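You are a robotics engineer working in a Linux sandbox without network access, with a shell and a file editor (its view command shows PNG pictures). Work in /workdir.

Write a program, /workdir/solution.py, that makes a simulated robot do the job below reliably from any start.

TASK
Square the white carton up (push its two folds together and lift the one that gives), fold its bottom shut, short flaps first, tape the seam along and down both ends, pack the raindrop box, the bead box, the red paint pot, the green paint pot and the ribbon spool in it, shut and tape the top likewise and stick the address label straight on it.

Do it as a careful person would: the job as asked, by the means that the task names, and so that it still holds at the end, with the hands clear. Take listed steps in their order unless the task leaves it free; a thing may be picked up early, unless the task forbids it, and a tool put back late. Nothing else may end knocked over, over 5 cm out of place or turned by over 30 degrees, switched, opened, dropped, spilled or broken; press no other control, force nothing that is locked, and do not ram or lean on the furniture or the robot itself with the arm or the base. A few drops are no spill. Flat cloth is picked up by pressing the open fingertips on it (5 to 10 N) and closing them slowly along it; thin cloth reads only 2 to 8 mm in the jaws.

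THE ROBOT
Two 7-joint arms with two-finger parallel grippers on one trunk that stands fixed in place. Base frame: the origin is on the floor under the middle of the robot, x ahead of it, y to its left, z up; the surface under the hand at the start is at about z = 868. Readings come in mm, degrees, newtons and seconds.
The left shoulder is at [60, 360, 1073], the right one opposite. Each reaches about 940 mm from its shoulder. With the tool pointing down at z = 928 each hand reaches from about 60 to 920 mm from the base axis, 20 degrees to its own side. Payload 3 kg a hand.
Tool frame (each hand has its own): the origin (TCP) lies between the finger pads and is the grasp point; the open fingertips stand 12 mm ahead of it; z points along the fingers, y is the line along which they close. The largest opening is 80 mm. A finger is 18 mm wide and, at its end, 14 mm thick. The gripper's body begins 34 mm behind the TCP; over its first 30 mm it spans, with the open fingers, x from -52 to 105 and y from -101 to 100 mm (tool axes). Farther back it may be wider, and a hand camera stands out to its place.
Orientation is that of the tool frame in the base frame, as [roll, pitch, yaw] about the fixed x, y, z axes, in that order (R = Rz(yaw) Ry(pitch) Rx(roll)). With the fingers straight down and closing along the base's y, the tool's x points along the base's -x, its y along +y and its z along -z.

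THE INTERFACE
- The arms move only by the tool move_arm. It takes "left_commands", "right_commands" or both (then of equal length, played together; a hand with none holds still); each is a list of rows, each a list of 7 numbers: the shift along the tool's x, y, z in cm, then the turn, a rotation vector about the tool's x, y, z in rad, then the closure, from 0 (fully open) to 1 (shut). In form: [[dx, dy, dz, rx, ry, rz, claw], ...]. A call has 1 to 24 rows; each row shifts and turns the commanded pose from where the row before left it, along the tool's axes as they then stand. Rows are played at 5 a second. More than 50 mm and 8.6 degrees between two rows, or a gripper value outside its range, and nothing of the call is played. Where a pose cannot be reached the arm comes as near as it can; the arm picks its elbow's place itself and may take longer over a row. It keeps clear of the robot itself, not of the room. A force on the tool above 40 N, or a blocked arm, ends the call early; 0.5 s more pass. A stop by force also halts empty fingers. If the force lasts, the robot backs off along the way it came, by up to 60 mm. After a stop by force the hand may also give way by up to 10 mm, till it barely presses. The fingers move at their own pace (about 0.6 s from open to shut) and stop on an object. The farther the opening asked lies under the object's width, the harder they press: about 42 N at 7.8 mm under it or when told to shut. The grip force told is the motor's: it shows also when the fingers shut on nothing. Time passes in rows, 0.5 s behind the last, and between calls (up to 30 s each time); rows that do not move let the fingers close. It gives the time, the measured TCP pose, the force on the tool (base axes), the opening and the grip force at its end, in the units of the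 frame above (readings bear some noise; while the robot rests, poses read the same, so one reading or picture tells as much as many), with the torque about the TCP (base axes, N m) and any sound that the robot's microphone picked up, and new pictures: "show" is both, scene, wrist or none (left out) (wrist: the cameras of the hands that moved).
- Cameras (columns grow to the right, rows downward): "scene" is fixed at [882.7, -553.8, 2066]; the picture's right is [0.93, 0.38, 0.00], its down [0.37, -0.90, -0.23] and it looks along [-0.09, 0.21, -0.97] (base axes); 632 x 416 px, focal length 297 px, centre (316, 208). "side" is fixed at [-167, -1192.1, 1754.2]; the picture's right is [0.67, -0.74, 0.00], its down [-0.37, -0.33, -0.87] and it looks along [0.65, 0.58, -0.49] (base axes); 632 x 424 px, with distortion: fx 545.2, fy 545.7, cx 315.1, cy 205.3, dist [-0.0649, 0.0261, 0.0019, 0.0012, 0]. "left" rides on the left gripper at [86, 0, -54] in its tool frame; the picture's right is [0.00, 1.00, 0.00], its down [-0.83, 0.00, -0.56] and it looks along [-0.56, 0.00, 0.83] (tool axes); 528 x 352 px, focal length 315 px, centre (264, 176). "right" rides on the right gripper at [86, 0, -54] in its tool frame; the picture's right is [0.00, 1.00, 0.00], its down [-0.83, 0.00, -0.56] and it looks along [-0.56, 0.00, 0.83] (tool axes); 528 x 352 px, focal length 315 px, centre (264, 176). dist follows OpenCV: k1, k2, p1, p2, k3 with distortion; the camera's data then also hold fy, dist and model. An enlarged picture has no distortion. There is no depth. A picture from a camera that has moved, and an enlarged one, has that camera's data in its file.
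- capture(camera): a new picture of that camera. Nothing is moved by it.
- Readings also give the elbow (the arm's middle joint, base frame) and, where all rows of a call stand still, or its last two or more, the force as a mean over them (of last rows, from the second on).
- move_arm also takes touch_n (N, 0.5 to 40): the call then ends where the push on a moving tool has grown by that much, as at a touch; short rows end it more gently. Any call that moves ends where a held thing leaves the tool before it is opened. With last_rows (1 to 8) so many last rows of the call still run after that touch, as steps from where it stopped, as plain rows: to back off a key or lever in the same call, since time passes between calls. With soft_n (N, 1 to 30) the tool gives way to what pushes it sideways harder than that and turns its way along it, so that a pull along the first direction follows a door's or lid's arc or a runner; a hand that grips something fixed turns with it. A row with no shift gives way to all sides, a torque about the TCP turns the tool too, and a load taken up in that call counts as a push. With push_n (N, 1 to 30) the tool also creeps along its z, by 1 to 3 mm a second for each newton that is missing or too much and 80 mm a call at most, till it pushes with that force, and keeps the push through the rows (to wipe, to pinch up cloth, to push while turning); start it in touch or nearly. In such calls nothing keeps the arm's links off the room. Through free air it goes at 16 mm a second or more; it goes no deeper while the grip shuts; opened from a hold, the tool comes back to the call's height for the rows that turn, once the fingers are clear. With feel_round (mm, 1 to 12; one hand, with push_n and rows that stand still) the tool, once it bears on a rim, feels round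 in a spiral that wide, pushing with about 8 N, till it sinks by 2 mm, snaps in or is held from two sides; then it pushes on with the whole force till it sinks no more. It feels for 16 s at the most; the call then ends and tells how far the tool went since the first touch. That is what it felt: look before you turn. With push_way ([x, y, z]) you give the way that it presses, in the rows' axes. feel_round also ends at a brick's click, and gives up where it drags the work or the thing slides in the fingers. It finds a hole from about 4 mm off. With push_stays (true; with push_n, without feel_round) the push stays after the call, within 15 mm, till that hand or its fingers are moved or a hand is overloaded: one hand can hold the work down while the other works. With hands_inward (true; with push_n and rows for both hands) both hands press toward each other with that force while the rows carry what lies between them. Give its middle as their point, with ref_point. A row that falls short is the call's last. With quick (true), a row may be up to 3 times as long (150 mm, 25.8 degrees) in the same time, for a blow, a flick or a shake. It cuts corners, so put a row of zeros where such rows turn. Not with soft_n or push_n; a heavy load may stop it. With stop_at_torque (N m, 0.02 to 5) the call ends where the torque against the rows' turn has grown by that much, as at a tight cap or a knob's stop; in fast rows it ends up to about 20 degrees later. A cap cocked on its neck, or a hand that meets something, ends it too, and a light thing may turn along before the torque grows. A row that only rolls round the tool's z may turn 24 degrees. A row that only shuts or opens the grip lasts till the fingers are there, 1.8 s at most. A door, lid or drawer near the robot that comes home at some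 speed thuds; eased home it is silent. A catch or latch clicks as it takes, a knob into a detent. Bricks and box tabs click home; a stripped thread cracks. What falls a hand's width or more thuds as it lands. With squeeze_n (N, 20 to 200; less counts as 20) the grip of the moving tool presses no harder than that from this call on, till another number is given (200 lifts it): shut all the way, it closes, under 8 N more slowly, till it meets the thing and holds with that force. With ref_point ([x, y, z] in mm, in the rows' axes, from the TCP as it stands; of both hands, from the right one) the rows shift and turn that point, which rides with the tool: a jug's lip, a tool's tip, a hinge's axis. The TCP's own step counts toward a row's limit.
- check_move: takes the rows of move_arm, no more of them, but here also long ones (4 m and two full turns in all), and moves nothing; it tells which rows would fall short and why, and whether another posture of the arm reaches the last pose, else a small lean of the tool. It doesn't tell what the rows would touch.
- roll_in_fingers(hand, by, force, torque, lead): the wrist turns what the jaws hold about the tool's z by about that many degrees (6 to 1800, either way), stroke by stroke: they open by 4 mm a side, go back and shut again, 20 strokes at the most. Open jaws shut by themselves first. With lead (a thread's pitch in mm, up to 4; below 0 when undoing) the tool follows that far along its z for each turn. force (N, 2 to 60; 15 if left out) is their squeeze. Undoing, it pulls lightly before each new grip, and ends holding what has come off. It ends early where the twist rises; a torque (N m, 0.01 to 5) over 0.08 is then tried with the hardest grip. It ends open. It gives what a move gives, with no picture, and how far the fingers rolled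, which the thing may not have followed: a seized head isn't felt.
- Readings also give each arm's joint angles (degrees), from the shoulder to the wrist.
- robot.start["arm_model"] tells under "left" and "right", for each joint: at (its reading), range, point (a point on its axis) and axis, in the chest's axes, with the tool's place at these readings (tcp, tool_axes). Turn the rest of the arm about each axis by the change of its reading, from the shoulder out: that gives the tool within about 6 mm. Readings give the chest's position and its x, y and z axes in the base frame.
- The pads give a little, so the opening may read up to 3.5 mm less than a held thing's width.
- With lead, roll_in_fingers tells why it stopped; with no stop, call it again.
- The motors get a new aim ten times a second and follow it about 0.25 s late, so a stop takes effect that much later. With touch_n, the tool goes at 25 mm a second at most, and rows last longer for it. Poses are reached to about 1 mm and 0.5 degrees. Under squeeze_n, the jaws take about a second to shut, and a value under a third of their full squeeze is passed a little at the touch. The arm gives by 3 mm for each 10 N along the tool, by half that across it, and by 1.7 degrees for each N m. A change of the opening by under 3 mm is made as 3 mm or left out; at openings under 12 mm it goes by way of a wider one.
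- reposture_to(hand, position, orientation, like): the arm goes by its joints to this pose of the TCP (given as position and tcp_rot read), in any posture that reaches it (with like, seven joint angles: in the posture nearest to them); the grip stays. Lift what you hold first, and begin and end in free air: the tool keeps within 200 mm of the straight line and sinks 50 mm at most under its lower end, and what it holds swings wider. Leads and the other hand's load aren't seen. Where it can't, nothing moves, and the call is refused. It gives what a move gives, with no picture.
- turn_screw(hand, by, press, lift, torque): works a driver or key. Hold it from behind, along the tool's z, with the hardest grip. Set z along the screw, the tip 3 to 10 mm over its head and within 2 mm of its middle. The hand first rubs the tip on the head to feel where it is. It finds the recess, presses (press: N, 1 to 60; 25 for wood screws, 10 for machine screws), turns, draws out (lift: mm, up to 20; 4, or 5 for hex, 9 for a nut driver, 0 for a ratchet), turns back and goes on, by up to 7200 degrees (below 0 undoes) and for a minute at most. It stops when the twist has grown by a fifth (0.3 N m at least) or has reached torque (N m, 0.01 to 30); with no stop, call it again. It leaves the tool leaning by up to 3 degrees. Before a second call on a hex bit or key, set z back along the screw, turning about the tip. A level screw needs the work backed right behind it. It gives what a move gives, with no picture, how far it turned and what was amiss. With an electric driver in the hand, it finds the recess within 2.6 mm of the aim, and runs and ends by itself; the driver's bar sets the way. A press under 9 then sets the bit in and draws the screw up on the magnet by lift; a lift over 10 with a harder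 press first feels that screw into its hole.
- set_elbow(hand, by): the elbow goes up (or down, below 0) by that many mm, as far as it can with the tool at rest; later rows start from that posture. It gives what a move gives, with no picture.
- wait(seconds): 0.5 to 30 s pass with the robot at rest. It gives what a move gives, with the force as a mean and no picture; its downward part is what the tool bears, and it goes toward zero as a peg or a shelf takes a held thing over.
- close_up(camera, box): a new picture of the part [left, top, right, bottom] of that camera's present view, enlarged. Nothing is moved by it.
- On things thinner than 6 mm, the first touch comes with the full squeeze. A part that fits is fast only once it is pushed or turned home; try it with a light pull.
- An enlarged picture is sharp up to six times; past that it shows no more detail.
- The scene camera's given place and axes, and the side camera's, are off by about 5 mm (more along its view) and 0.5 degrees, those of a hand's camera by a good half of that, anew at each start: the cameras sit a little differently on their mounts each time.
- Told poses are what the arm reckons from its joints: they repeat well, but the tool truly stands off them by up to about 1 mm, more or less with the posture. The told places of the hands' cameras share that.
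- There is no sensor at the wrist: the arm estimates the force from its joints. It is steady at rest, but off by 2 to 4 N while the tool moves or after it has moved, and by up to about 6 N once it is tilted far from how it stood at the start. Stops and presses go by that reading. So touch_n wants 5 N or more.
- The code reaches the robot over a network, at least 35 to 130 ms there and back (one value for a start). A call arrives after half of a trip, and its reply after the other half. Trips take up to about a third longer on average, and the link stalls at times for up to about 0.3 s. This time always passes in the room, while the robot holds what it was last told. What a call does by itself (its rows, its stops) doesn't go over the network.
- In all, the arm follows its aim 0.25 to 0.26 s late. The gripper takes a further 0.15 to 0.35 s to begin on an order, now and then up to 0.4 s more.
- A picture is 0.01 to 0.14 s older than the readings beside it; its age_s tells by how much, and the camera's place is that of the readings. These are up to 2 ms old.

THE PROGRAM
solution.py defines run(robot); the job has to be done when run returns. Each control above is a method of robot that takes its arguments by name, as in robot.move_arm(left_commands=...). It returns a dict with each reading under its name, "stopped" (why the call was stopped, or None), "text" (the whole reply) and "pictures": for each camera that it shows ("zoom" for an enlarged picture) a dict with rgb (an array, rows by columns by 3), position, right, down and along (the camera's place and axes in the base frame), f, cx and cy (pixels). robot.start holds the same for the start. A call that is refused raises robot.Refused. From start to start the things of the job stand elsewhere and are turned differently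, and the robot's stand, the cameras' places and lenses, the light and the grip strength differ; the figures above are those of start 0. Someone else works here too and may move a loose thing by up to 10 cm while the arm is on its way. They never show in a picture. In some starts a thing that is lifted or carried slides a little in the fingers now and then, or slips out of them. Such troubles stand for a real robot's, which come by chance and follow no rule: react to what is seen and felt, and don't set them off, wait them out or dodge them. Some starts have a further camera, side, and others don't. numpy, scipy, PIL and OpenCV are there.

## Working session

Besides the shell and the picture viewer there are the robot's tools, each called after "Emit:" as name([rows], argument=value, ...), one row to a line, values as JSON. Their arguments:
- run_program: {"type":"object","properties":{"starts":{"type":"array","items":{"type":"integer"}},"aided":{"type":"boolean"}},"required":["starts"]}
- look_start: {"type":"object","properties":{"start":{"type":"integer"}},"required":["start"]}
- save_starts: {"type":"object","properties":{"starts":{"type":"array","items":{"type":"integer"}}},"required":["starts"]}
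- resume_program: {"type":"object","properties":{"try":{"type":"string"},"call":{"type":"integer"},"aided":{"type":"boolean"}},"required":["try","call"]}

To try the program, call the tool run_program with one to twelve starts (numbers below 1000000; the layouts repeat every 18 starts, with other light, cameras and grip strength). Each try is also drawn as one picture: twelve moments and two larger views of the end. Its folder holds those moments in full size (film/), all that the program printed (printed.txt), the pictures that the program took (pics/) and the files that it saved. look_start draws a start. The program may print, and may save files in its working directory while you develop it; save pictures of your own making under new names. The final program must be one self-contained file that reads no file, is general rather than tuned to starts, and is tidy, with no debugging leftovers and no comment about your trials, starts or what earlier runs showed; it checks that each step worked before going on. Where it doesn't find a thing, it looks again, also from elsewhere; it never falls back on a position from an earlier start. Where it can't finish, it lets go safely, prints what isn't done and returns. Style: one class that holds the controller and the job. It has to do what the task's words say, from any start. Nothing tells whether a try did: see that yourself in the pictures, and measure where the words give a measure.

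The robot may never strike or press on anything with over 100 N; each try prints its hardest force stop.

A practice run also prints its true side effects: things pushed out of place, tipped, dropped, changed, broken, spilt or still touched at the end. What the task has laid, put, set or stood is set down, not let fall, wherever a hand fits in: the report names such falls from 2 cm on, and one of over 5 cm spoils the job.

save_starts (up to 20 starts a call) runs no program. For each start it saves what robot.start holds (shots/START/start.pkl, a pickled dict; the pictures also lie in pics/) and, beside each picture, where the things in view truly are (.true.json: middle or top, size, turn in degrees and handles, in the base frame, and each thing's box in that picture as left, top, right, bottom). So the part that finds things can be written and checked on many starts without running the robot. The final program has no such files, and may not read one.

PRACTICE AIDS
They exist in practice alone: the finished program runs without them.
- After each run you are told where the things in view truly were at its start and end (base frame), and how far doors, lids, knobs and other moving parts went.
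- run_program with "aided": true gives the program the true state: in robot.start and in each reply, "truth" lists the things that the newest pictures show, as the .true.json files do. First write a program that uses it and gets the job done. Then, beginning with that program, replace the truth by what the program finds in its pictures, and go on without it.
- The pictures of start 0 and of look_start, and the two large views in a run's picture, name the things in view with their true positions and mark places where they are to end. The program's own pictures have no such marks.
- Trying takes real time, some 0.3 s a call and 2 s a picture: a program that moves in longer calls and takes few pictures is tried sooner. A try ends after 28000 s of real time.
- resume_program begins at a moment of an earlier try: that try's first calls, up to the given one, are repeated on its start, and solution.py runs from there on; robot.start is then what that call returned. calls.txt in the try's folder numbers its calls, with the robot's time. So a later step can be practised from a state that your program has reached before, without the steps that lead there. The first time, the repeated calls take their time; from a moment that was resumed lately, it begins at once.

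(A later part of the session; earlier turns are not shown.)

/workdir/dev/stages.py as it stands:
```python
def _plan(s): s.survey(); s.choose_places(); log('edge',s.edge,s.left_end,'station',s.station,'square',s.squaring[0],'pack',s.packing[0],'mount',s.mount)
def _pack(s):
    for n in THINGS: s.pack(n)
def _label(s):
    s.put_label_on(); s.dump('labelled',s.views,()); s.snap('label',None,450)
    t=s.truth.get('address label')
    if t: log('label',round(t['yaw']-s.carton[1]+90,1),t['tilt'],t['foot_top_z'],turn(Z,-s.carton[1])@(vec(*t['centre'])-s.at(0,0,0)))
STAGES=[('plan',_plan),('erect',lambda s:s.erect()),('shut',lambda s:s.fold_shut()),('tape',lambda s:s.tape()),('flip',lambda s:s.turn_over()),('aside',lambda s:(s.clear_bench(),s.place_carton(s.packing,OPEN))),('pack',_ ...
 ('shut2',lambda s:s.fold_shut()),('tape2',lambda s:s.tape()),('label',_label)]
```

```bash
cd /workdir/dev; ls; wc -l head.py job.py job2.py see.py aid.py stages.py
```

```text
G
L
S
T
aid.bak
aid.py
b.py
bak
e1.py
e10.py
e11.py
e12.py
e13.py
e14.py
e15.py
e16.py
e17.py
e18.py
e19.py
e2.py
e3.py
e4.py
e5.py
e6.py
e7.py
e8.py
e9.py
g3.py
g4.py
g5.py
g6.py
gs.py
gs2.py
gun.py
gunmeas.py
handview.py
head.py
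job.py
job2.py
kin.py
lib.py
maps.py
mk.sh
o1.txt
o2.txt
ov.py
pv.py
see.py
sheet.py
st.py
stages.bak
stages.keep
stages.py
sub.py
t1.py
t2.py
v1.py
v10.py
v11.py
v2.py
v3.py
v4.py
v5.py
v6.py
v7.py
v8.py
v9.py
w1.py
w1b.py
w2.py
w3.py
w4.py
w5.py
  434 head.py
  637 job.py
  176 job2.py
  280 see.py
  125 aid.py
    9 stages.py
 1661 total
```

```bash
cd /workdir/dev; cat head.py
```

```text
"""Makes up a flat carton, packs five things in it, tapes it shut and labels it.

Lengths are in mm, angles in degrees, forces in N, all in the robot's base frame unless
they go through `at`, which takes the standing carton's frame: origin on the bench under
its middle, x along the seam away from the robot, y to the left, z up.
"""
import contextlib
import functools
import itertools
import math
from types import SimpleNamespace

import cv2
import numpy as np
from scipy import ndimage, optimize
from scipy.spatial.transform import Rotation

X, Y, Z = np.eye(3)


def vec(*values):
    return np.array(values, float)


def norm(v):
    return float(np.linalg.norm(v))


def turn(axis, degrees):
    return Rotation.from_rotvec(axis * math.radians(degrees)).as_matrix()


def sincos(degrees):
    return math.sin(math.radians(degrees)), math.cos(math.radians(degrees))


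def wrap(degrees, period=360):
    return (degrees + period / 2) % period - period / 2


def frame(z, x):
    """Tool orientation with the fingers along z and the camera on the side of x."""
    return np.column_stack([x, np.cross(z, x), z])


def down(yaw=0):
    """Fingers straight down; at yaw 0 the camera is on the robot's side."""
    return turn(Z, yaw) @ frame(-Z, -X)


def outline(middle, yaw, x0, x1, y0, y1):
    """Corners, seen from above, of a rectangle that is given in a turned frame."""
    corners = np.array([[x0, y0], [x1, y0], [x1, y1], [x0, y1]], float)
    return corners @ turn(Z, yaw)[:2, :2].T + middle[:2]


def around(p, reach):
    return p[0] - reach, p[0] + reach, p[1] - reach, p[1] + reach


def gap(a, b):
    """Room between two rectangles; below zero where they overlap."""
    sides = np.array([a[1] - a[0], a[3] - a[0], b[1] - b[0], b[3] - b[0]])
    sides /= np.linalg.norm(sides, axis=1, keepdims=True)
    pa, pb = a @ sides.T, b @ sides.T
    return float(np.maximum(pa.min(0) - pb.max(0), pb.min(0) - pa.max(0)).max())


def block(middle, yaw, box, z0, z1):
    """Corners of a block that stands on `outline(middle, yaw, *box)`."""
    return np.array([(*corner, z) for corner in outline(middle, yaw, *box) for z in (z0, z1)])


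def drum(middle, radius, z0, z1):
    return np.array([(*(middle[:2] + radius * vec(*sincos(angle))), z)
                     for angle in range(0, 360, 18) for z in (z0, z1)])


def project(view, points):
    seen = (points - view.eye) @ view.axes.T
    return seen[..., :2] / np.maximum(seen[..., 2:], 20) * view.focus + view.centre


def sample(view, image, points):
    """The image's values at a grid of points; zero outside it."""
    where = project(view, points).astype(np.float32)
    return cv2.remap(image, where[..., 0], where[..., 1], cv2.INTER_LINEAR)


def shade(view, colour):
    """From 0 to 1, how much each pixel has that colour."""
    red, blue, light = view.red, view.blue, view.light
    margins = {
        "white": lambda: (blue - red + 0.42, 0.25 - blue + red, 0.25 - abs(red), (light + 1.2) / 3),
        "paper": lambda: (blue - red + 0.42, 0.25 - blue + red, 0.25 - abs(red), (light + 0.3) / 3),
        "dark": lambda: (blue - red + 0.42, 0.25 - abs(red), (-0.55 - light) / 3),
        "wood": lambda: (red - 0.1, 0.45 - red, -0.15 - blue, (light + 0.9) / 3),
        "brown": lambda: (red - 0.1, 0.5 - red, -0.15 - blue, (-0.4 - light) / 2),
        "tape": lambda: (red - 0.2, -0.2 - blue),
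        "blue": lambda: (blue - red - 0.45,),
        "green": lambda: (-0.1 - red, -0.15 - blue),
        "pink": lambda: (red - 0.2, blue - 0.04 * red, (light + 0.9) / 3),
        "red": lambda: (red - 0.62 + 0.25 * light, blue + 0.5 * red, 0.04 * red - blue, (light + 1.2) / 3),
        "orange": lambda: (2 * (red - np.clip(0.39 - 0.35 * light, 0.3, 0.5)), -0.65 * red - blue,
                           blue + 1.8 * red, (light + 1) / 3)}[colour]()
    return np.clip(0.5 + 8 * np.minimum.reduce(margins), 0, 1) * view.free


def cover(views, images, solids):
    """Sum and mean of the images' values under the silhouettes of convex solids."""
    total, area = 0, 1
    for view, score in zip(views, images):
        mask = np.zeros(score.shape, np.uint8)
        for solid in solids:
            cv2.fillConvexPoly(mask, cv2.convexHull((project(view, solid) * 16).astype(np.int32)), 1, shift=4)
        mask[FINGER_ROW:] = 0
        count = cv2.countNonZero(mask)
        total, area = total + cv2.mean(score, mask)[0] * count, area + count
    return total, total / area


def share(views, colour, solids):
    """How much of the solids' silhouettes has that colour."""
    return cover(views, [shade(view, colour) for view in views], solids)[1]


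def scores(views, colours):
    """From -1 to 1, how much each pixel has the colours, which are given with their weights."""
    return [np.minimum(sum(weight * shade(view, colour) for colour, weight in colours.items()), 2) - 1
            for view in views]


def fit(views, colours, shape, guesses, steps):
    """Parameters that lay the silhouettes of `shape` over the colours."""
    images = scores(views, colours)

    def misfit(params):
        return -cover(views, images, shape(params))[0]

    best = min((vec(*guess) for guess in guesses), key=misfit)
    for scale in (1, 0.5, 0.15):
        simplex = best + np.vstack([np.zeros(len(best)), np.diag(steps) * scale])
        best = optimize.minimize(misfit, best, method="Nelder-Mead", options={
            "initial_simplex": simplex, "xatol": 0.1, "fatol": 1, "maxfev": 60 * len(best), "adaptive": True}).x
    return best


BENCH = 868.0
HANDS = ("left", "right")
SIDE = {"left": 1, "right": -1}
SHOULDER = {"left": vec(60, 360, 1073), "right": vec(60, -360, 1073)}
PARKED = [-12.0, -38.0, -4.0, 131.0, -3.0, 87.0, -16.0]     # joint angles
ELBOW_OUT = [-65.0, 15.0, 35.0, 90.0, -10.0, 77.0, -45.0]   # keeps the taping arm off the other hand
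SHUT_ON_THING = 14      # opening asked for when gripping a small thing
TIP = 12                # from the TCP to the fingertips
CAMERA = vec(86, 0, -54)                # a hand's camera in its tool frame
CAMERA_PITCH = 34                       # how far it looks across the fingers
PAD_CORNER = vec(3, 39.5, 14)           # what it sees of an open finger's black pad
FINGER_ROW = 254                        # below this row the fingers are in its picture

HALF_LONG, HALF_WIDE = 118.5, 103.5     # the squared carton's outer faces from its middle
SHORT_HINGE, LONG_HINGE = 116.7, 101.7  # the flaps' hinges from its middle
FLAP = 100
FLAP_GRIP = 65                          # from a flap's hinge to the TCP, with the palm on its edge
TOP_UPTURNED, TOP_UPRIGHT = 192, 93.8   # height of the long flaps' hinges
FLOOR = 7.5                             # height of the upright carton's inside
OVER_FLAPS = BENCH + 244                # what hangs in the jaws there clears the open carton
LOWEST = 32                             # any lower over it, the wrist would bear on the flaps
PINCH = 157                             # height at which the lying tube is pinched
TURN_PINCH = 70                         # and the carton, from its bottom, to turn it over
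OPEN, SPLAYED, AJAR = (0, 0, 0, 0), (-17, -17, 0, 0), (47, 47)     # flap angles, long ones first
FLAT = (-146, 146, -315, 115)           # the flat carton about its front wall's middle

GUN_GRIP = vec(-40, -17, 1)             # gun's frame: x to its nose, y to its roll's side
GUN_HAND = turn(Y, 15) @ down()         # leaning to the nose keeps both carton ends in reach
GUN_ROLLER = vec(142, -48, 0)
GUN_ROLL = vec(37, 11, 0)
GUN_TOE = vec(147, -54, -29)
GUN_HANDLE = 22         # between the jaws
ON_END = HALF_LONG + 12                 # the roller's axle when it touches an end wall
ROLLING = 9             # the force on it
TAPE_END = 58           # how far the tape runs down each end
LABEL_PLACE = 51        # from the seam to the label's middle
LABEL_HEIGHT = 75       # on its feeder
LABEL, FEEDER = (-60, 60, -46, 46), (-37, 83, -60, 60)      # both about the label's middle

COLOURS = {"raindrop box": "blue", "bead box": "orange", "red paint pot": "red",
           "green paint pot": "green", "ribbon spool": "pink"}
# name: (width, length, height, round)
THINGS = {"raindrop box": (50, 80, 32, False), "bead box": (45, 60, 35, False),
          "red paint pot": (40, 40, 45, True), "green paint pot": (40, 40, 45, True),
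          "ribbon spool": (48, 48, 26, True)}
# The hand fits only into the carton's middle, so the spool rides on the raindrop box.
SPOTS = (0, -43, -90), (0, 42, 90), (25, 10, 45), (-25, 10, 135), (25, -10, -45), (-25, -10, -135)  # TCP and yaw
# name: (spot, height under the thing, grasp's turn on it, its shift along it)
PACKED = {"raindrop box": (SPOTS[0], 0, 0, 15), "bead box": (SPOTS[1], 0, 90, 13),
          "red paint pot": (SPOTS[2], 0, 0, 0), "green paint pot": (SPOTS[3], 0, 0, 0),
          "ribbon spool": (SPOTS[0], 32, 0, 0)}


def spare(hand, p, along=-Z):
    """How much farther the arm could stretch with its TCP at p and its fingers along that way."""
    wrist = p - 207 * along - SHOULDER[hand]
    ahead = float(wrist @ along)
    return 715 - math.hypot(ahead, norm(wrist - ahead * along) - 88)


def in_reach(hand, p, along=-Z):
    """p, or a point nearer the shoulder that the hand reaches."""
    back = (SHOULDER[hand] - p) * vec(1, 1, 0)
    return next((q for q in (p + back * k for k in np.arange(0, 1, 0.01)) if spare(hand, q, along) > 8), p)


def azimuth(hand, p):
    """The direction from that hand's shoulder to p."""
    arm = p - SHOULDER[hand]
    return math.degrees(math.atan2(arm[1], arm[0]))


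class Stuck(Exception):
    """A step did not work and the job cannot go on."""


class Packer:
    def __init__(self, robot):
        self.robot = robot
        self.reply = robot.start
        self.aim = {hand: self.pose(hand) for hand in HANDS}
        self.opening = {hand: self.width(hand) for hand in HANDS}
        self.heard = ""
        self.mount = {hand: np.zeros(3) for hand in HANDS}      # the cameras' offsets
        self.wood = {hand: vec(190, 146, 94) for hand in HANDS}  # the bench's colour in them
        self.edge = None        # x of the bench's front edge
        self.left_end = None    # y up to which the bench is free of the brown box
        self.flat = None        # places are (point, yaw)
        self.gun = None
        self.label = None
        self.things = {}        # those still on the bench
        self.size = dict(THINGS)    # as they lie
        self.fallen = set()     # those that may lie on another side than at first
        self.squaring = None    # where the carton is squared up, taped and packed
        self.station = None
        self.packing = None
        self.carton = None
        self.top = None         # height of its long flaps' hinges
        self.flaps = OPEN       # angles of the flaps that stand up
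        self.skew = 0           # how far it is out of square
        self.pinch_half = None  # from its middle to the fingertips, while it is pinched
        self.views = []         # the last pictures of it
        self.way_back = []      # for the tape gun, from where it is at work

    # ------------------------------------------------------------------ moving

    def pose(self, hand):
        angles = self.reply[hand + "_tcp_rot"]
        return (vec(*self.reply[hand + "_position"]),
                Rotation.from_euler("xyz", angles, degrees=True).as_matrix())

    def force(self, hand):
        return vec(*self.reply[hand + "_ft_force"])

    def width(self, hand):
        return self.reply[hand + "_gripper_width"]

    def joints(self, hand):
        return vec(*self.reply[hand + "_joint angles"])

    def holds(self, hand, span):
        return span - 7.5 < self.width(hand) < span + 6

    def carries(self, hand):
        return self.width(hand) > SHUT_ON_THING + 6

    def rows(self, ways, mm, deg):
        """Cuts way points (position, orientation, opening; None keeps) into rows."""
        now = {hand: (*self.aim[hand], self.opening[hand]) for hand in ways}
        rows = {hand: [] for hand in ways}
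        ends = {hand: [] for hand in ways}
        for i in range(max(map(len, ways.values()))):
            legs = {}
            for hand, way in ways.items():
                asked = tuple(way[min(i, len(way) - 1)]) + (None, None)
                goal = tuple(old if new is None else new for old, new in zip(now[hand], asked))
                twist = Rotation.from_matrix(now[hand][1].T @ goal[1]).as_rotvec()
                legs[hand] = goal, goal[0] - now[hand][0], twist
            count = max(max(math.ceil(norm(shift) / mm - 1e-6), 1,
                            math.ceil(math.degrees(norm(twist)) / deg - 1e-6))
                        for _, shift, twist in legs.values())
            for hand, (goal, shift, twist) in legs.items():
                p, R, _ = now[hand]
                for _ in range(count):
                    step = R.T @ shift / count / 10
                    rows[hand].append([*map(float, step), *map(float, twist / count),
                                       float(np.clip(1 - goal[2] / 80, 0, 1))])
                    p, R = p + shift / count, R @ Rotation.from_rotvec(twist / count).as_matrix()
                    ends[hand].append((p, R, goal[2]))
                now[hand] = goal
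        return rows, ends

    def move(self, mm=40, deg=8, options=None, **ways):
        """Leads one hand or both through way points; tells whether they got there."""
        rows, ends = self.rows(ways, mm, deg)
        count = len(next(iter(rows.values())))
        for first in range(0, count, 24):
            commands = {hand + "_commands": rows[hand][first:first + 24] for hand in ways}
            self.reply = self.robot.move_arm(**commands, **(options or {}))
            self.heard += self.reply.get("heard") or ""
            failed = bool(self.reply["stopped"]) or "short by" in self.reply["text"]
            for hand in ways:
                p, R, self.opening[hand] = ends[hand][min(first + 24, count) - 1]
                self.aim[hand] = p, R
            if failed:
                self.settle(*(HANDS if self.reply["stopped"] else ways))
                return False
        return True

    def must(self, mm=40, deg=8, **ways):
        if not self.move(mm, deg, **ways):
            raise Stuck(self.reply["stopped"] or "a place is out of reach")

    def attempt(self, *steps):
        """Tells whether the steps went through."""
        try:
            for step in steps:
                step()
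        except (Stuck, self.robot.Refused) as trouble:
            print("Setback:", trouble)
            return False
        return True

    def shift(self, mm=40, **steps):
        self.must(mm, **{hand: [(self.aim[hand][0] + step,)] for hand, step in steps.items()})

    def rise(self, hand, z):
        """Up to that height: straight as far as the arm reaches, then toward the shoulder."""
        p, R = self.aim[hand]
        way = [(in_reach(hand, vec(p[0], p[1], height), R[:, 2]),) for height in np.linspace(p[2], z, 4)[1:]]
        return p[2] > z - 10 or self.move(mm=25, **{hand: way})

    def descend(self, hand, p):
        """Down to p, the last part gently; tells whether the way was free."""
        if self.aim[hand][0][2] > p[2] + 70 and not self.move(mm=25, **{hand: [(p + 60 * Z,)]}):
            return False
        return self.move(mm=12, options={"touch_n": 12}, **{hand: [(p,)]})

    def settle(self, *hands):
        """Takes the measured poses as the commanded ones, as the robot does after a stop."""
        for hand in hands:
            self.aim[hand] = self.pose(hand)

    def jaws(self, hand, opening):
        self.must(**{hand: [(None, None, opening)] * 4})

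    def feel(self, hand, way, newtons, limit, step=1.5):
        """Creeps along `way` till the push has grown by `newtons`; tells how far it went."""
        before, gone = self.force(hand), 0
        while gone < limit:
            self.shift(**{hand: way * step})
            gone += step
            if (before - self.force(hand)) @ way >= newtons:
                return gone
        return None

    def heading(self, hand):
        """Yaw of a hand that points down, unwound by the wrist's last joint."""
        p, R = self.aim[hand]
        wound = azimuth(hand, p) + SIDE[hand] * self.joints(hand)[6]
        return wound + wrap(math.degrees(math.atan2(-R[0, 1], R[1, 1])) - wound)

    def unwound(self, hand, p, yaw):
        """The same yaw within the wrist's range at p, and the room left to its ends."""
        middle = azimuth(hand, p) - SIDE[hand] * 45
        return middle + wrap(yaw - middle), 164 - abs(wrap(yaw - middle))

    def swing(self, hand, p, yaw, opening=None):
        """Way points to p, with the fingers down, turning the way that the wrist can."""
        start, first = self.aim[hand][0], self.heading(hand)
        last = self.unwound(hand, p, yaw)[0]
        parts = max(1, math.ceil(abs(last - first) / 75))
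        return [(start + (p - start) * k / parts, down(first + (last - first) * k / parts), opening)
                for k in range(1, parts + 1)]

    def travel(self, hand, p, yaw, opening=None):
        """Takes a hand over p with its fingers down, high enough to pass all that is on the bench."""
        low = self.carton is None and max(p[1], self.aim[hand][0][1]) < self.left_end - 135
        z = BENCH + 125 if low else OVER_FLAPS
        if not self.rise(hand, z) and self.reply["stopped"]:
            return False
        return self.move(mm=35, **{hand: self.swing(hand, in_reach(hand, vec(p[0], p[1], z)), yaw, opening)})

    def reposture(self, hand, p, R, like):
        angles = Rotation.from_matrix(R).as_euler("xyz", degrees=True)
        with contextlib.suppress(self.robot.Refused):
            self.reply = self.robot.reposture_to(hand=hand, position=p.tolist(), orientation=angles.tolist(), like=like)
        self.settle(hand)

    def swivel(self, hand, by):
        """Swings the elbow outward while the hand stays."""
        self.reposture(hand, *self.aim[hand], (self.joints(hand) + vec(-by, 0, by, 0, 0, 0, 0)).tolist())

    def park(self, *hands):
        """Takes hands that are clear of things up and aside, into a plain posture."""
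        homes = {hand: vec(380, 480 * SIDE[hand], 1230) for hand in hands}
        homes = {hand: home for hand, home in homes.items() if norm(self.aim[hand][0] - home) > 5}
        for hand in homes:
            self.rise(hand, 1160)
        if homes:
            self.move(mm=48, **{hand: self.swing(hand, home, 0) for hand, home in homes.items()})
        for hand, home in homes.items():
            if np.abs(self.joints(hand) - PARKED).max() > 15:
                self.reposture(hand, home, down(), PARKED)
            elif norm(self.pose(hand)[0] - self.aim[hand][0]) > 2.5:
                self.settle(hand)

    def withdraw(self):
        """After a setback: sets down what is pinched between the hands, draws them back and parks them."""
        if self.pinch_half:
            sink = self.aim["left"][0][2] - BENCH - TURN_PINCH
            self.move(mm=10, options={"touch_n": 6}, **{hand: [(self.aim[hand][0] - sink * Z,)] for hand in HANDS})
            self.pinch_half = None
        for hand in HANDS:
            p, R = self.aim[hand]
            self.move(mm=15, **{hand: [(None, None, max(self.opening[hand], 20))] * 3 + [(p - 60 * R[:, 2],)]})
        self.park(*HANDS)

    def at(self, x, y, z, R=None, opening=None, back=0):
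        """Way point in the carton's frame, z from the long flaps' hinges."""
        middle, yaw = self.carton
        M = turn(Z, yaw)
        p = vec(middle[0], middle[1], BENCH + self.top) + M @ vec(x, y, z)
        if R is None:
            return p
        return p - back * (M @ R)[:, 2], M @ R, opening
```

```bash
cd /workdir/dev; sed -n 1,330p job.py
```

```text
    # ---------------------------------------------------------------- planning

    def feeder_outline(self):
        return outline(*self.label, -60, 82, -61, 61)

    def thing_outline(self, name):
        width, length = self.size[name][:2]
        return outline(*self.things[name], -length / 2, length / 2, -width / 2, width / 2)

    def choose_places(self):
        """Where the carton is squared up, taped and packed, clear of the rest and in reach."""
        feeder = self.feeder_outline()
        roll = self.gun[0] + turn(Z, self.gun[1]) @ GUN_ROLL
        behind_gun = outline(vec(self.edge + 385, roll[1]), 0, 0, 200, -300, 150)

        def station(x, y):
            """Turned so that the right arm is neither folded up at one end nor stretched at the other."""
            return vec(x, y, BENCH), 10 + (580 - x) / 10 + (y + 190) / 25

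        def room(place):
            middle, yaw = place
            body = outline(middle, yaw, -HALF_LONG, HALF_LONG, -HALF_WIDE, HALF_WIDE)
            return min(body[:, 0].min() - self.edge + 10,
                       gap(body, feeder) - 20,
                       gap(outline(middle, yaw, 0, 200, -35, 35), feeder) - 10,
                       gap(outline(middle, yaw, 100, 260, -280, 0), behind_gun),
                       body[:, 1].min() - roll[1] - 260,
                       spare("left", middle + turn(Z, yaw) @ vec(40, LONG_HINGE, 300)) - 10,
                       middle[0] - 520, 652 - middle[0], 25) - abs(middle[1] + 200) / 50

        self.station = max((station(x, y) for x in range(510, 670, 4) for y in range(-290, -60, 5)), key=room)
        y = self.station[0][1]

        def rightmost(x, z, least):
            """The farthest place to the right, from `least` on, that the left hand has in reach."""
            return next(y for y in np.arange(least, 300, 5) if spare("left", vec(x, y, BENCH + z)) > 15)

        x = max(self.edge + 112, 505)
        self.packing = vec(x, rightmost(x + 43, 245, y), BENCH), 90
        x = self.edge + 100
        self.squaring = vec(x, rightmost(x, 190, roll[1] + 142 - FLAT[2] + 135) - 135, BENCH), 0

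    # ------------------------------------------------------------ small things

    def hand_room(self, p, yaw, opening, obstacles):
        """Room round a hand that points down with its TCP at p; obstacles: (outline, top)."""
        reach = opening / 2
        parts = [((-9, 9, reach, reach + 15), -TIP), ((-9, 9, -reach - 15, -reach), -TIP),
                 ((-11, 11, -reach - 26, reach + 26), 14), ((-20, 20, -101, 101), 34),
                 ((20, 52, -17, 17), 43), ((-110, -20, -13, 13), 48), ((-56, 56, -56, 56), 105)]
        return min([gap(outline(p, yaw, *box), shape) for box, height in parts
                    for shape, top in obstacles if top + 3 > p[2] + height], default=99)

    def obstacles(self, but=None):
        found = [(outline(*self.label, *box), BENCH + LABEL_HEIGHT + 2) for box in (FEEDER, LABEL)]
        found.append((outline(vec(self.edge, self.left_end - 6), 0, 0, 500, 0, 400), BENCH + 250))
        found += [(self.thing_outline(name), BENCH + self.size[name][2])
                  for name in self.things if name != but]
        if self.carton is not None:
            found.append((outline(*self.carton, -HALF_LONG, HALF_LONG, -HALF_WIDE, HALF_WIDE),
                          BENCH + 200))
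        return found

    def grasp(self, name, by, packing):
        """TCP, yaw and the thing's width between the jaws, with the hand turned `by` on it."""
        width, length, height, is_round = self.size[name]
        middle, lie = self.things[name]
        under, _, off_centre = PACKED[name][1:] if packing else (LOWEST, 0, 0)
        p = middle - turn(Z, lie + by) @ X * (off_centre if self.size[name] == THINGS[name] else 0)
        p[2] = BENCH + max(height - 9, 24, LOWEST - under)      # any lower, a pad would jam in the spool
        return p, lie + by, width if is_round or by % 180 == 0 else length

    def choose_grasp(self, name, hands, packing):
        """The roomiest grasp: its room, the hand and its turn on the thing."""
        width, length, _, is_round = self.size[name]
        obstacles = self.obstacles(but=name)

        def rated(hand, by):
            p, yaw, span = self.grasp(name, by, packing)
            room = self.hand_room(p, yaw, span + 16, obstacles)
            return min(room, 14) + self.comfort(hand, p, yaw) - (0 if span == width else 5), room, hand, by

        turns = range(PACKED[name][2] if packing else 0, 360, 10 if is_round else 180 if packing or length > 70 else 90)
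        return max(rated(hand, by) for hand in hands for by in turns)[1:]

    def comfort(self, hand, p, yaw):
        """Falls as a hand that points down nears the end of its reach or of its wrist's range."""
        return (min(spare(hand, p + 110 * Z) - 10, 0) / 2 + min(self.unwound(hand, p, yaw)[1] - 40, 0) / 3
                - abs(wrap(yaw)) / 200 - norm(p - SHOULDER[hand]) / 200)

    def drag(self, hand, start, yaw, end, end_yaw, opening):
        """Slides a thing along the bench under the fingertips, which bear on its top at `start`."""
        self.travel(hand, start, yaw, opening)
        if self.descend(hand, start + (TIP + 6) * Z) and self.feel(hand, -Z, 8, 16, step=1):
            self.move(mm=10, deg=2, **{hand: [(vec(end[0], end[1], self.aim[hand][0][2]), down(end_yaw))]})
        self.rise(hand, start[2] + 110)

    def drag_clear(self, name, hands, packing):
        """Slides a thing to where the hand has room to grip it."""
        (middle, lie), obstacles = self.things[name], self.obstacles(but=name)

        def worth(step):
            gaps = []
            for part in (0.5, 1):
                self.things[name] = middle + part * step, lie
                gaps += [gap(self.thing_outline(name), shape) for shape, _ in obstacles]
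            return (min(self.choose_grasp(name, hands, packing)[0], 14) + 2 * min(*gaps, 10) - norm(step) / 50
                    + 10 * min(middle[0] + step[0] - self.edge - 45, 0))

        step = max((turn(Z, way) @ X * far for way in range(0, 360, 30) for far in (30, 55, 80)), key=worth)
        self.things[name] = middle + step, lie
        top = middle + self.size[name][2] * Z
        _, hand, yaw = max((min(self.hand_room(p + 4 * Z, yaw, 8, obstacles) for p in (top, top + step)) / 4
                            + self.comfort(hand, top, yaw), hand, yaw) for hand in hands for yaw in range(0, 360, 15))
        self.drag(hand, top, yaw, top + step, yaw, 8)

    def in_the_way(self, name, hands):
        """A neighbour that can be picked up and without which there is room to grip the thing for packing."""
        for other in [each for each in self.things if each != name]:
            place = self.things.pop(other)
            room = self.choose_grasp(name, hands, True)[0]
            self.things[other] = place
            if min(room, self.choose_grasp(other, hands, False)[0]) > 4:
                return other
        return None

    def take(self, name, hands, packing=False):
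        """Picks a thing up; tells the hand, the grasp and the thing's width in it."""
        for tries in range(10):
            room, hand, by = self.choose_grasp(name, hands, packing)
            self.park(*(other for other in HANDS if other != hand))
            p, yaw, span = self.grasp(name, by, packing)
            self.travel(hand, p, yaw, span + 16)
            close = self.hand_room(p + 80 * Z, yaw, span + 16, self.obstacles(but=name)) > 3
            self.move(**{hand: [(p + 80 * Z if close else None,)] * 3})
            (middle, lie), size = self.things[name], self.size[name]
            found = self.see_thing(name, [self.view(hand)], around(middle, 120))
            if not found:
                self.find_thing(name, hand)
                continue
            self.things[name] = found[0], 0 if self.size[name][3] else lie + wrap(found[1] - lie, 180)
            if norm(found[0] - middle) > 15 or abs(self.things[name][1] - lie) > 15 or self.size[name] != size:
                continue
            if room < 3:
                neighbour = packing and self.in_the_way(name, hands)
                if neighbour:
                    self.set_aside(neighbour, hands)
                else:
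                    self.drag_clear(name, (hand,), packing)
                continue
            p, yaw, _ = self.grasp(name, by, packing)
            self.move(**{hand: [(p + 60 * Z, down(yaw))]})
            if self.descend(hand, p):
                self.jaws(hand, SHUT_ON_THING)
                self.rise(hand, p[2] + 15)
                if self.holds(hand, span) or name in self.fallen and self.carries(hand):
                    return hand, p, yaw, span
                self.move(mm=12, options={"touch_n": 6}, **{hand: [(p,)]})
                self.jaws(hand, span + 16)
            if tries > 2:
                self.fallen.add(name)
        raise Stuck(f"could not pick up the {name}")

    def set_down(self, hand, p, above=14):
        """Lowers what the hand holds to p, or till it bears, and lets go."""
        if self.descend(hand, p + above * Z):
            self.feel(hand, -Z, 3, above + 1, step=2.5)
        self.jaws(hand, min(self.width(hand) + 12, 80))

    def zones(self):
        """The parts of the bench that the work on the carton takes up from now on."""
        zones = [outline(*self.station, -175, 230, -200, 175), outline(*self.packing, -140, 175, -160, 125)]
        if self.carton is None:
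            zones += [outline(*self.flat, -160, 160, -330, 130), outline(*self.squaring, -170, 170, -340, 165),
                      outline(vec(self.edge + 120, self.station[0][1]), 0, -170, 170, -170, 170)]
        return zones

    def free_spot(self, name, hand, span):
        """Where, and with which yaw, a hand can leave a thing for the left one to pick up again."""
        obstacles, zones = self.obstacles(but=name), self.zones()
        length = sum(self.size[name][:2]) - span

        def worth(place):
            p, yaw = vec(place[0], place[1], BENCH + 20), place[2]
            shape = outline(p, yaw, -length / 2, length / 2, -span / 2, span / 2)
            apart = min(gap(shape, other) for other, _ in obstacles)
            room = self.hand_room(p, yaw, span + 16, obstacles)
            lack = min(apart - 8, room - 5, self.unwound(hand, p, yaw)[1] - 15,
                       *(spare(each, p + 110 * Z) - 10 for each in (hand, "left")), 0)
            return (100 * lack + 10 * min(*(gap(shape, zone) - 10 for zone in zones), 0)
                    + min(apart, 42) + min(room, 14) + self.comfort(hand, p, yaw) - place[1] / 50)

        x, y, yaw = max(itertools.product(np.arange(45, 300, 15) + self.edge, np.arange(-60, self.left_end - 50, 15),
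                                          (0, 90, 180, -90)), key=worth)
        return vec(x, y, BENCH), yaw

    def set_aside(self, name, hands):
        hand, p, _, span = self.take(name, hands)
        spot, yaw = self.free_spot(name, hand, span)
        self.travel(hand, spot, yaw)
        if self.carries(hand):
            self.set_down(hand, vec(spot[0], spot[1], p[2]))
        if self.aim[hand][0][2] > p[2] + 20:
            self.fallen.add(name)
        self.things[name] = vec(*self.aim[hand][0][:2], BENCH), yaw + (0 if span == self.size[name][0] else 90)

    def clear_bench(self):
        """Moves the things that lie where the carton is to be worked on, or out of reach."""
        for name in sorted(self.things, key=lambda n: -self.things[n][0][1]):
            for _ in range(3):
                self.find_thing(name, "left" if self.things[name][0][1] > -150 else "right")
                if (min(gap(self.thing_outline(name), zone) for zone in self.zones()) > 0
                        and spare("left", self.things[name][0] + 135 * Z) > 5):
                    break
                self.set_aside(name, HANDS)
        self.park(*HANDS)

    # ------------------------------------------------------------- squaring up

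    def slide_flat(self):
        """Slides the flat carton under the fingertips to where both hands reach its folds."""
        goal = self.squaring[0]
        for _ in range(5):
            self.find_flat()
            middle, yaw = self.flat
            if norm((middle - goal)[:2]) < 12 and abs(yaw) < 2.5:
                return
            spot = vec(0, -100, 16)
            self.drag("right", middle + turn(Z, yaw) @ spot, yaw, goal + spot, 0, 80)
            self.flat = goal, 0
        raise Stuck("could not slide the flat carton into place")

    def square_up(self):
        """Pushes the folds together, lifts the right one, and takes the tube between the hands."""
        middle, yaw = self.flat
        M = turn(Z, yaw)

        def at(y, z, R=None, opening=None):
            return vec(middle[0], middle[1], BENCH) + M @ vec(0, y, z), None if R is None else M @ R, opening

        straddle = turn(X, 10) @ down()
        self.must(left=self.swing("left", at(FLAT[3] + 20, 130)[0], yaw - 90, 40))
        self.must(right=self.swing("right", at(FLAT[2] + 26, 130)[0], yaw, 80) + [(None,)] * 2)
        if not self.stayed(self.flat, self.flat_shape, "white", *HANDS):
            raise Stuck("the flat carton has moved")
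        self.must(mm=20, left=[at(FLAT[3] + 20, 70)], right=[at(FLAT[2] + 26, 70, straddle)])
        if not (self.descend("left", at(FLAT[3] + 20, 15.5)[0]) and self.descend("right", at(FLAT[2] + 26, 23.2)[0])):
            raise Stuck("something is in the way at the flat carton's folds")
        if not self.squeeze(M @ Y, 24, 32):
            raise Stuck("the flat carton's folds were not felt")
        touch = {hand: (M.T @ (self.pose(hand)[0] - middle))[1] for hand in HANDS}
        give = {hand: (M.T @ (self.aim[hand][0] - middle))[1] - touch[hand] for hand in HANDS}

        def lift(*angles):
            """From 64 degrees on the wall bears on the left hand's housing, which goes along."""
            ways = {"left": [], "right": []}
            for angle in angles:
                s, c = sincos(angle)
                share = np.interp(angle, (10, 20, 50, 70), (1, 0.6, 0.3, 0.1))
                lean = np.interp(angle, (10, 55), (0, 10))
                along = 76 * (vec(*sincos(max(angle, 64))) - sincos(64))
                ways["left"].append(at(touch["left"] + share * give["left"] + lean * 0.3 - along[1],
                                       15.5 + lean * 0.4 + along[0], turn(X, -lean) @ down(-90)))
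                ways["right"].append(at(touch["right"] + share * give["right"] + 200 * (1 - c),
                                        16 + 200 * s - min(angle / 20, 2)))
            self.must(mm=8, **ways)

        lift(5, 10)
        lift(20, 30, 40, 50)
        lift(60, 70)
        lift(80, 86)
        if self.feel("right", -Z, 6, 14, step=1) is None:
            raise Stuck("the carton did not come up")
        wall = touch["right"] - 37 + 190
        far = wall + 2 * HALF_LONG
        self.must(mm=10, left=[at(far + 65, 40)])
        self.must(left=[at(far + 110, 190, down(-90)), at(far + 125, 190, down(), 62),
                        at(far + 50, PINCH, frame(-Y, -X))])
        self.must(mm=8, left=[at(far + TIP + 1, PINCH)])

        def swung(tilt, opening, z):
            """The right hand turns level while its outer finger keeps the wall up."""
            R = turn(X, tilt) @ down()
            corner = R @ vec(0, -opening / 2, TIP)
            return at(wall - 1 - corner[1] - max(tilt - 90, 0) / 4, z - corner[2], R, opening)

        self.must(mm=8, deg=5, right=[swung(*pose) for pose in (
            (25, 70, 191), (45, 45, 190), (70, 28, 190), (97, 28, 190), (97, 14, 188), (97, 0, 186),
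            (97, 0, 186), (90, 0, 186), (90, 20, 167), (90, 40, 147), (90, 62, PINCH - 31), (90, 62, PINCH - 31))])
        if not self.squeeze(M @ Y, 7, 14):
            raise Stuck("the squared carton was not felt between the hands")

    def squeeze(self, across, newtons, limit):
        """Brings the hands together till they press with that force."""
        def push():
            return (self.force("left") - self.force("right")) @ across / 2

        before, gone = push(), 0
        while gone < limit:
            missing = newtons - (push() - before)
            if missing <= 0:
                return True
            step = float(np.clip(missing * 0.16, 0.5, 2))
            self.shift(left=-across * step, right=across * step)
            gone += step
        return False

    def carry(self, middle, yaw, roll, tilt=0, mm=25):
        """Moves what is pinched between the hands; at roll 0 their cameras are on top."""
        half = self.pinch_half
        ways = {}
        for hand in HANDS:
            R = turn(Z, yaw) @ turn(Y, roll) @ frame(-SIDE[hand] * Y, Z) @ turn(Y, -tilt)
            tip = middle + turn(Z, yaw) @ Y * SIDE[hand] * (half + 9 * abs(sincos(tilt)[0]))
            ways[hand] = [(tip - TIP * R[:, 2], R)]
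        self.must(mm=mm, deg=6, **ways)

    def pinch_middle(self):
        tips = [self.aim[hand][0] + TIP * self.aim[hand][1][:, 2] for hand in HANDS]
        return (tips[0] + tips[1]) / 2, norm(tips[0] - tips[1]) / 2

    def lower_pinched(self, across):
        """Sets what is pinched down on the bench and draws the hands back."""
        before = self.force("left")[2] + self.force("right")[2]
        for _ in range(14):
            self.shift(left=-1.5 * Z, right=-1.5 * Z)
            if self.force("left")[2] + self.force("right")[2] - before > 5:
                break
        self.pinch_half = None
        self.shift(mm=3, left=9 * across, right=-9 * across)
```

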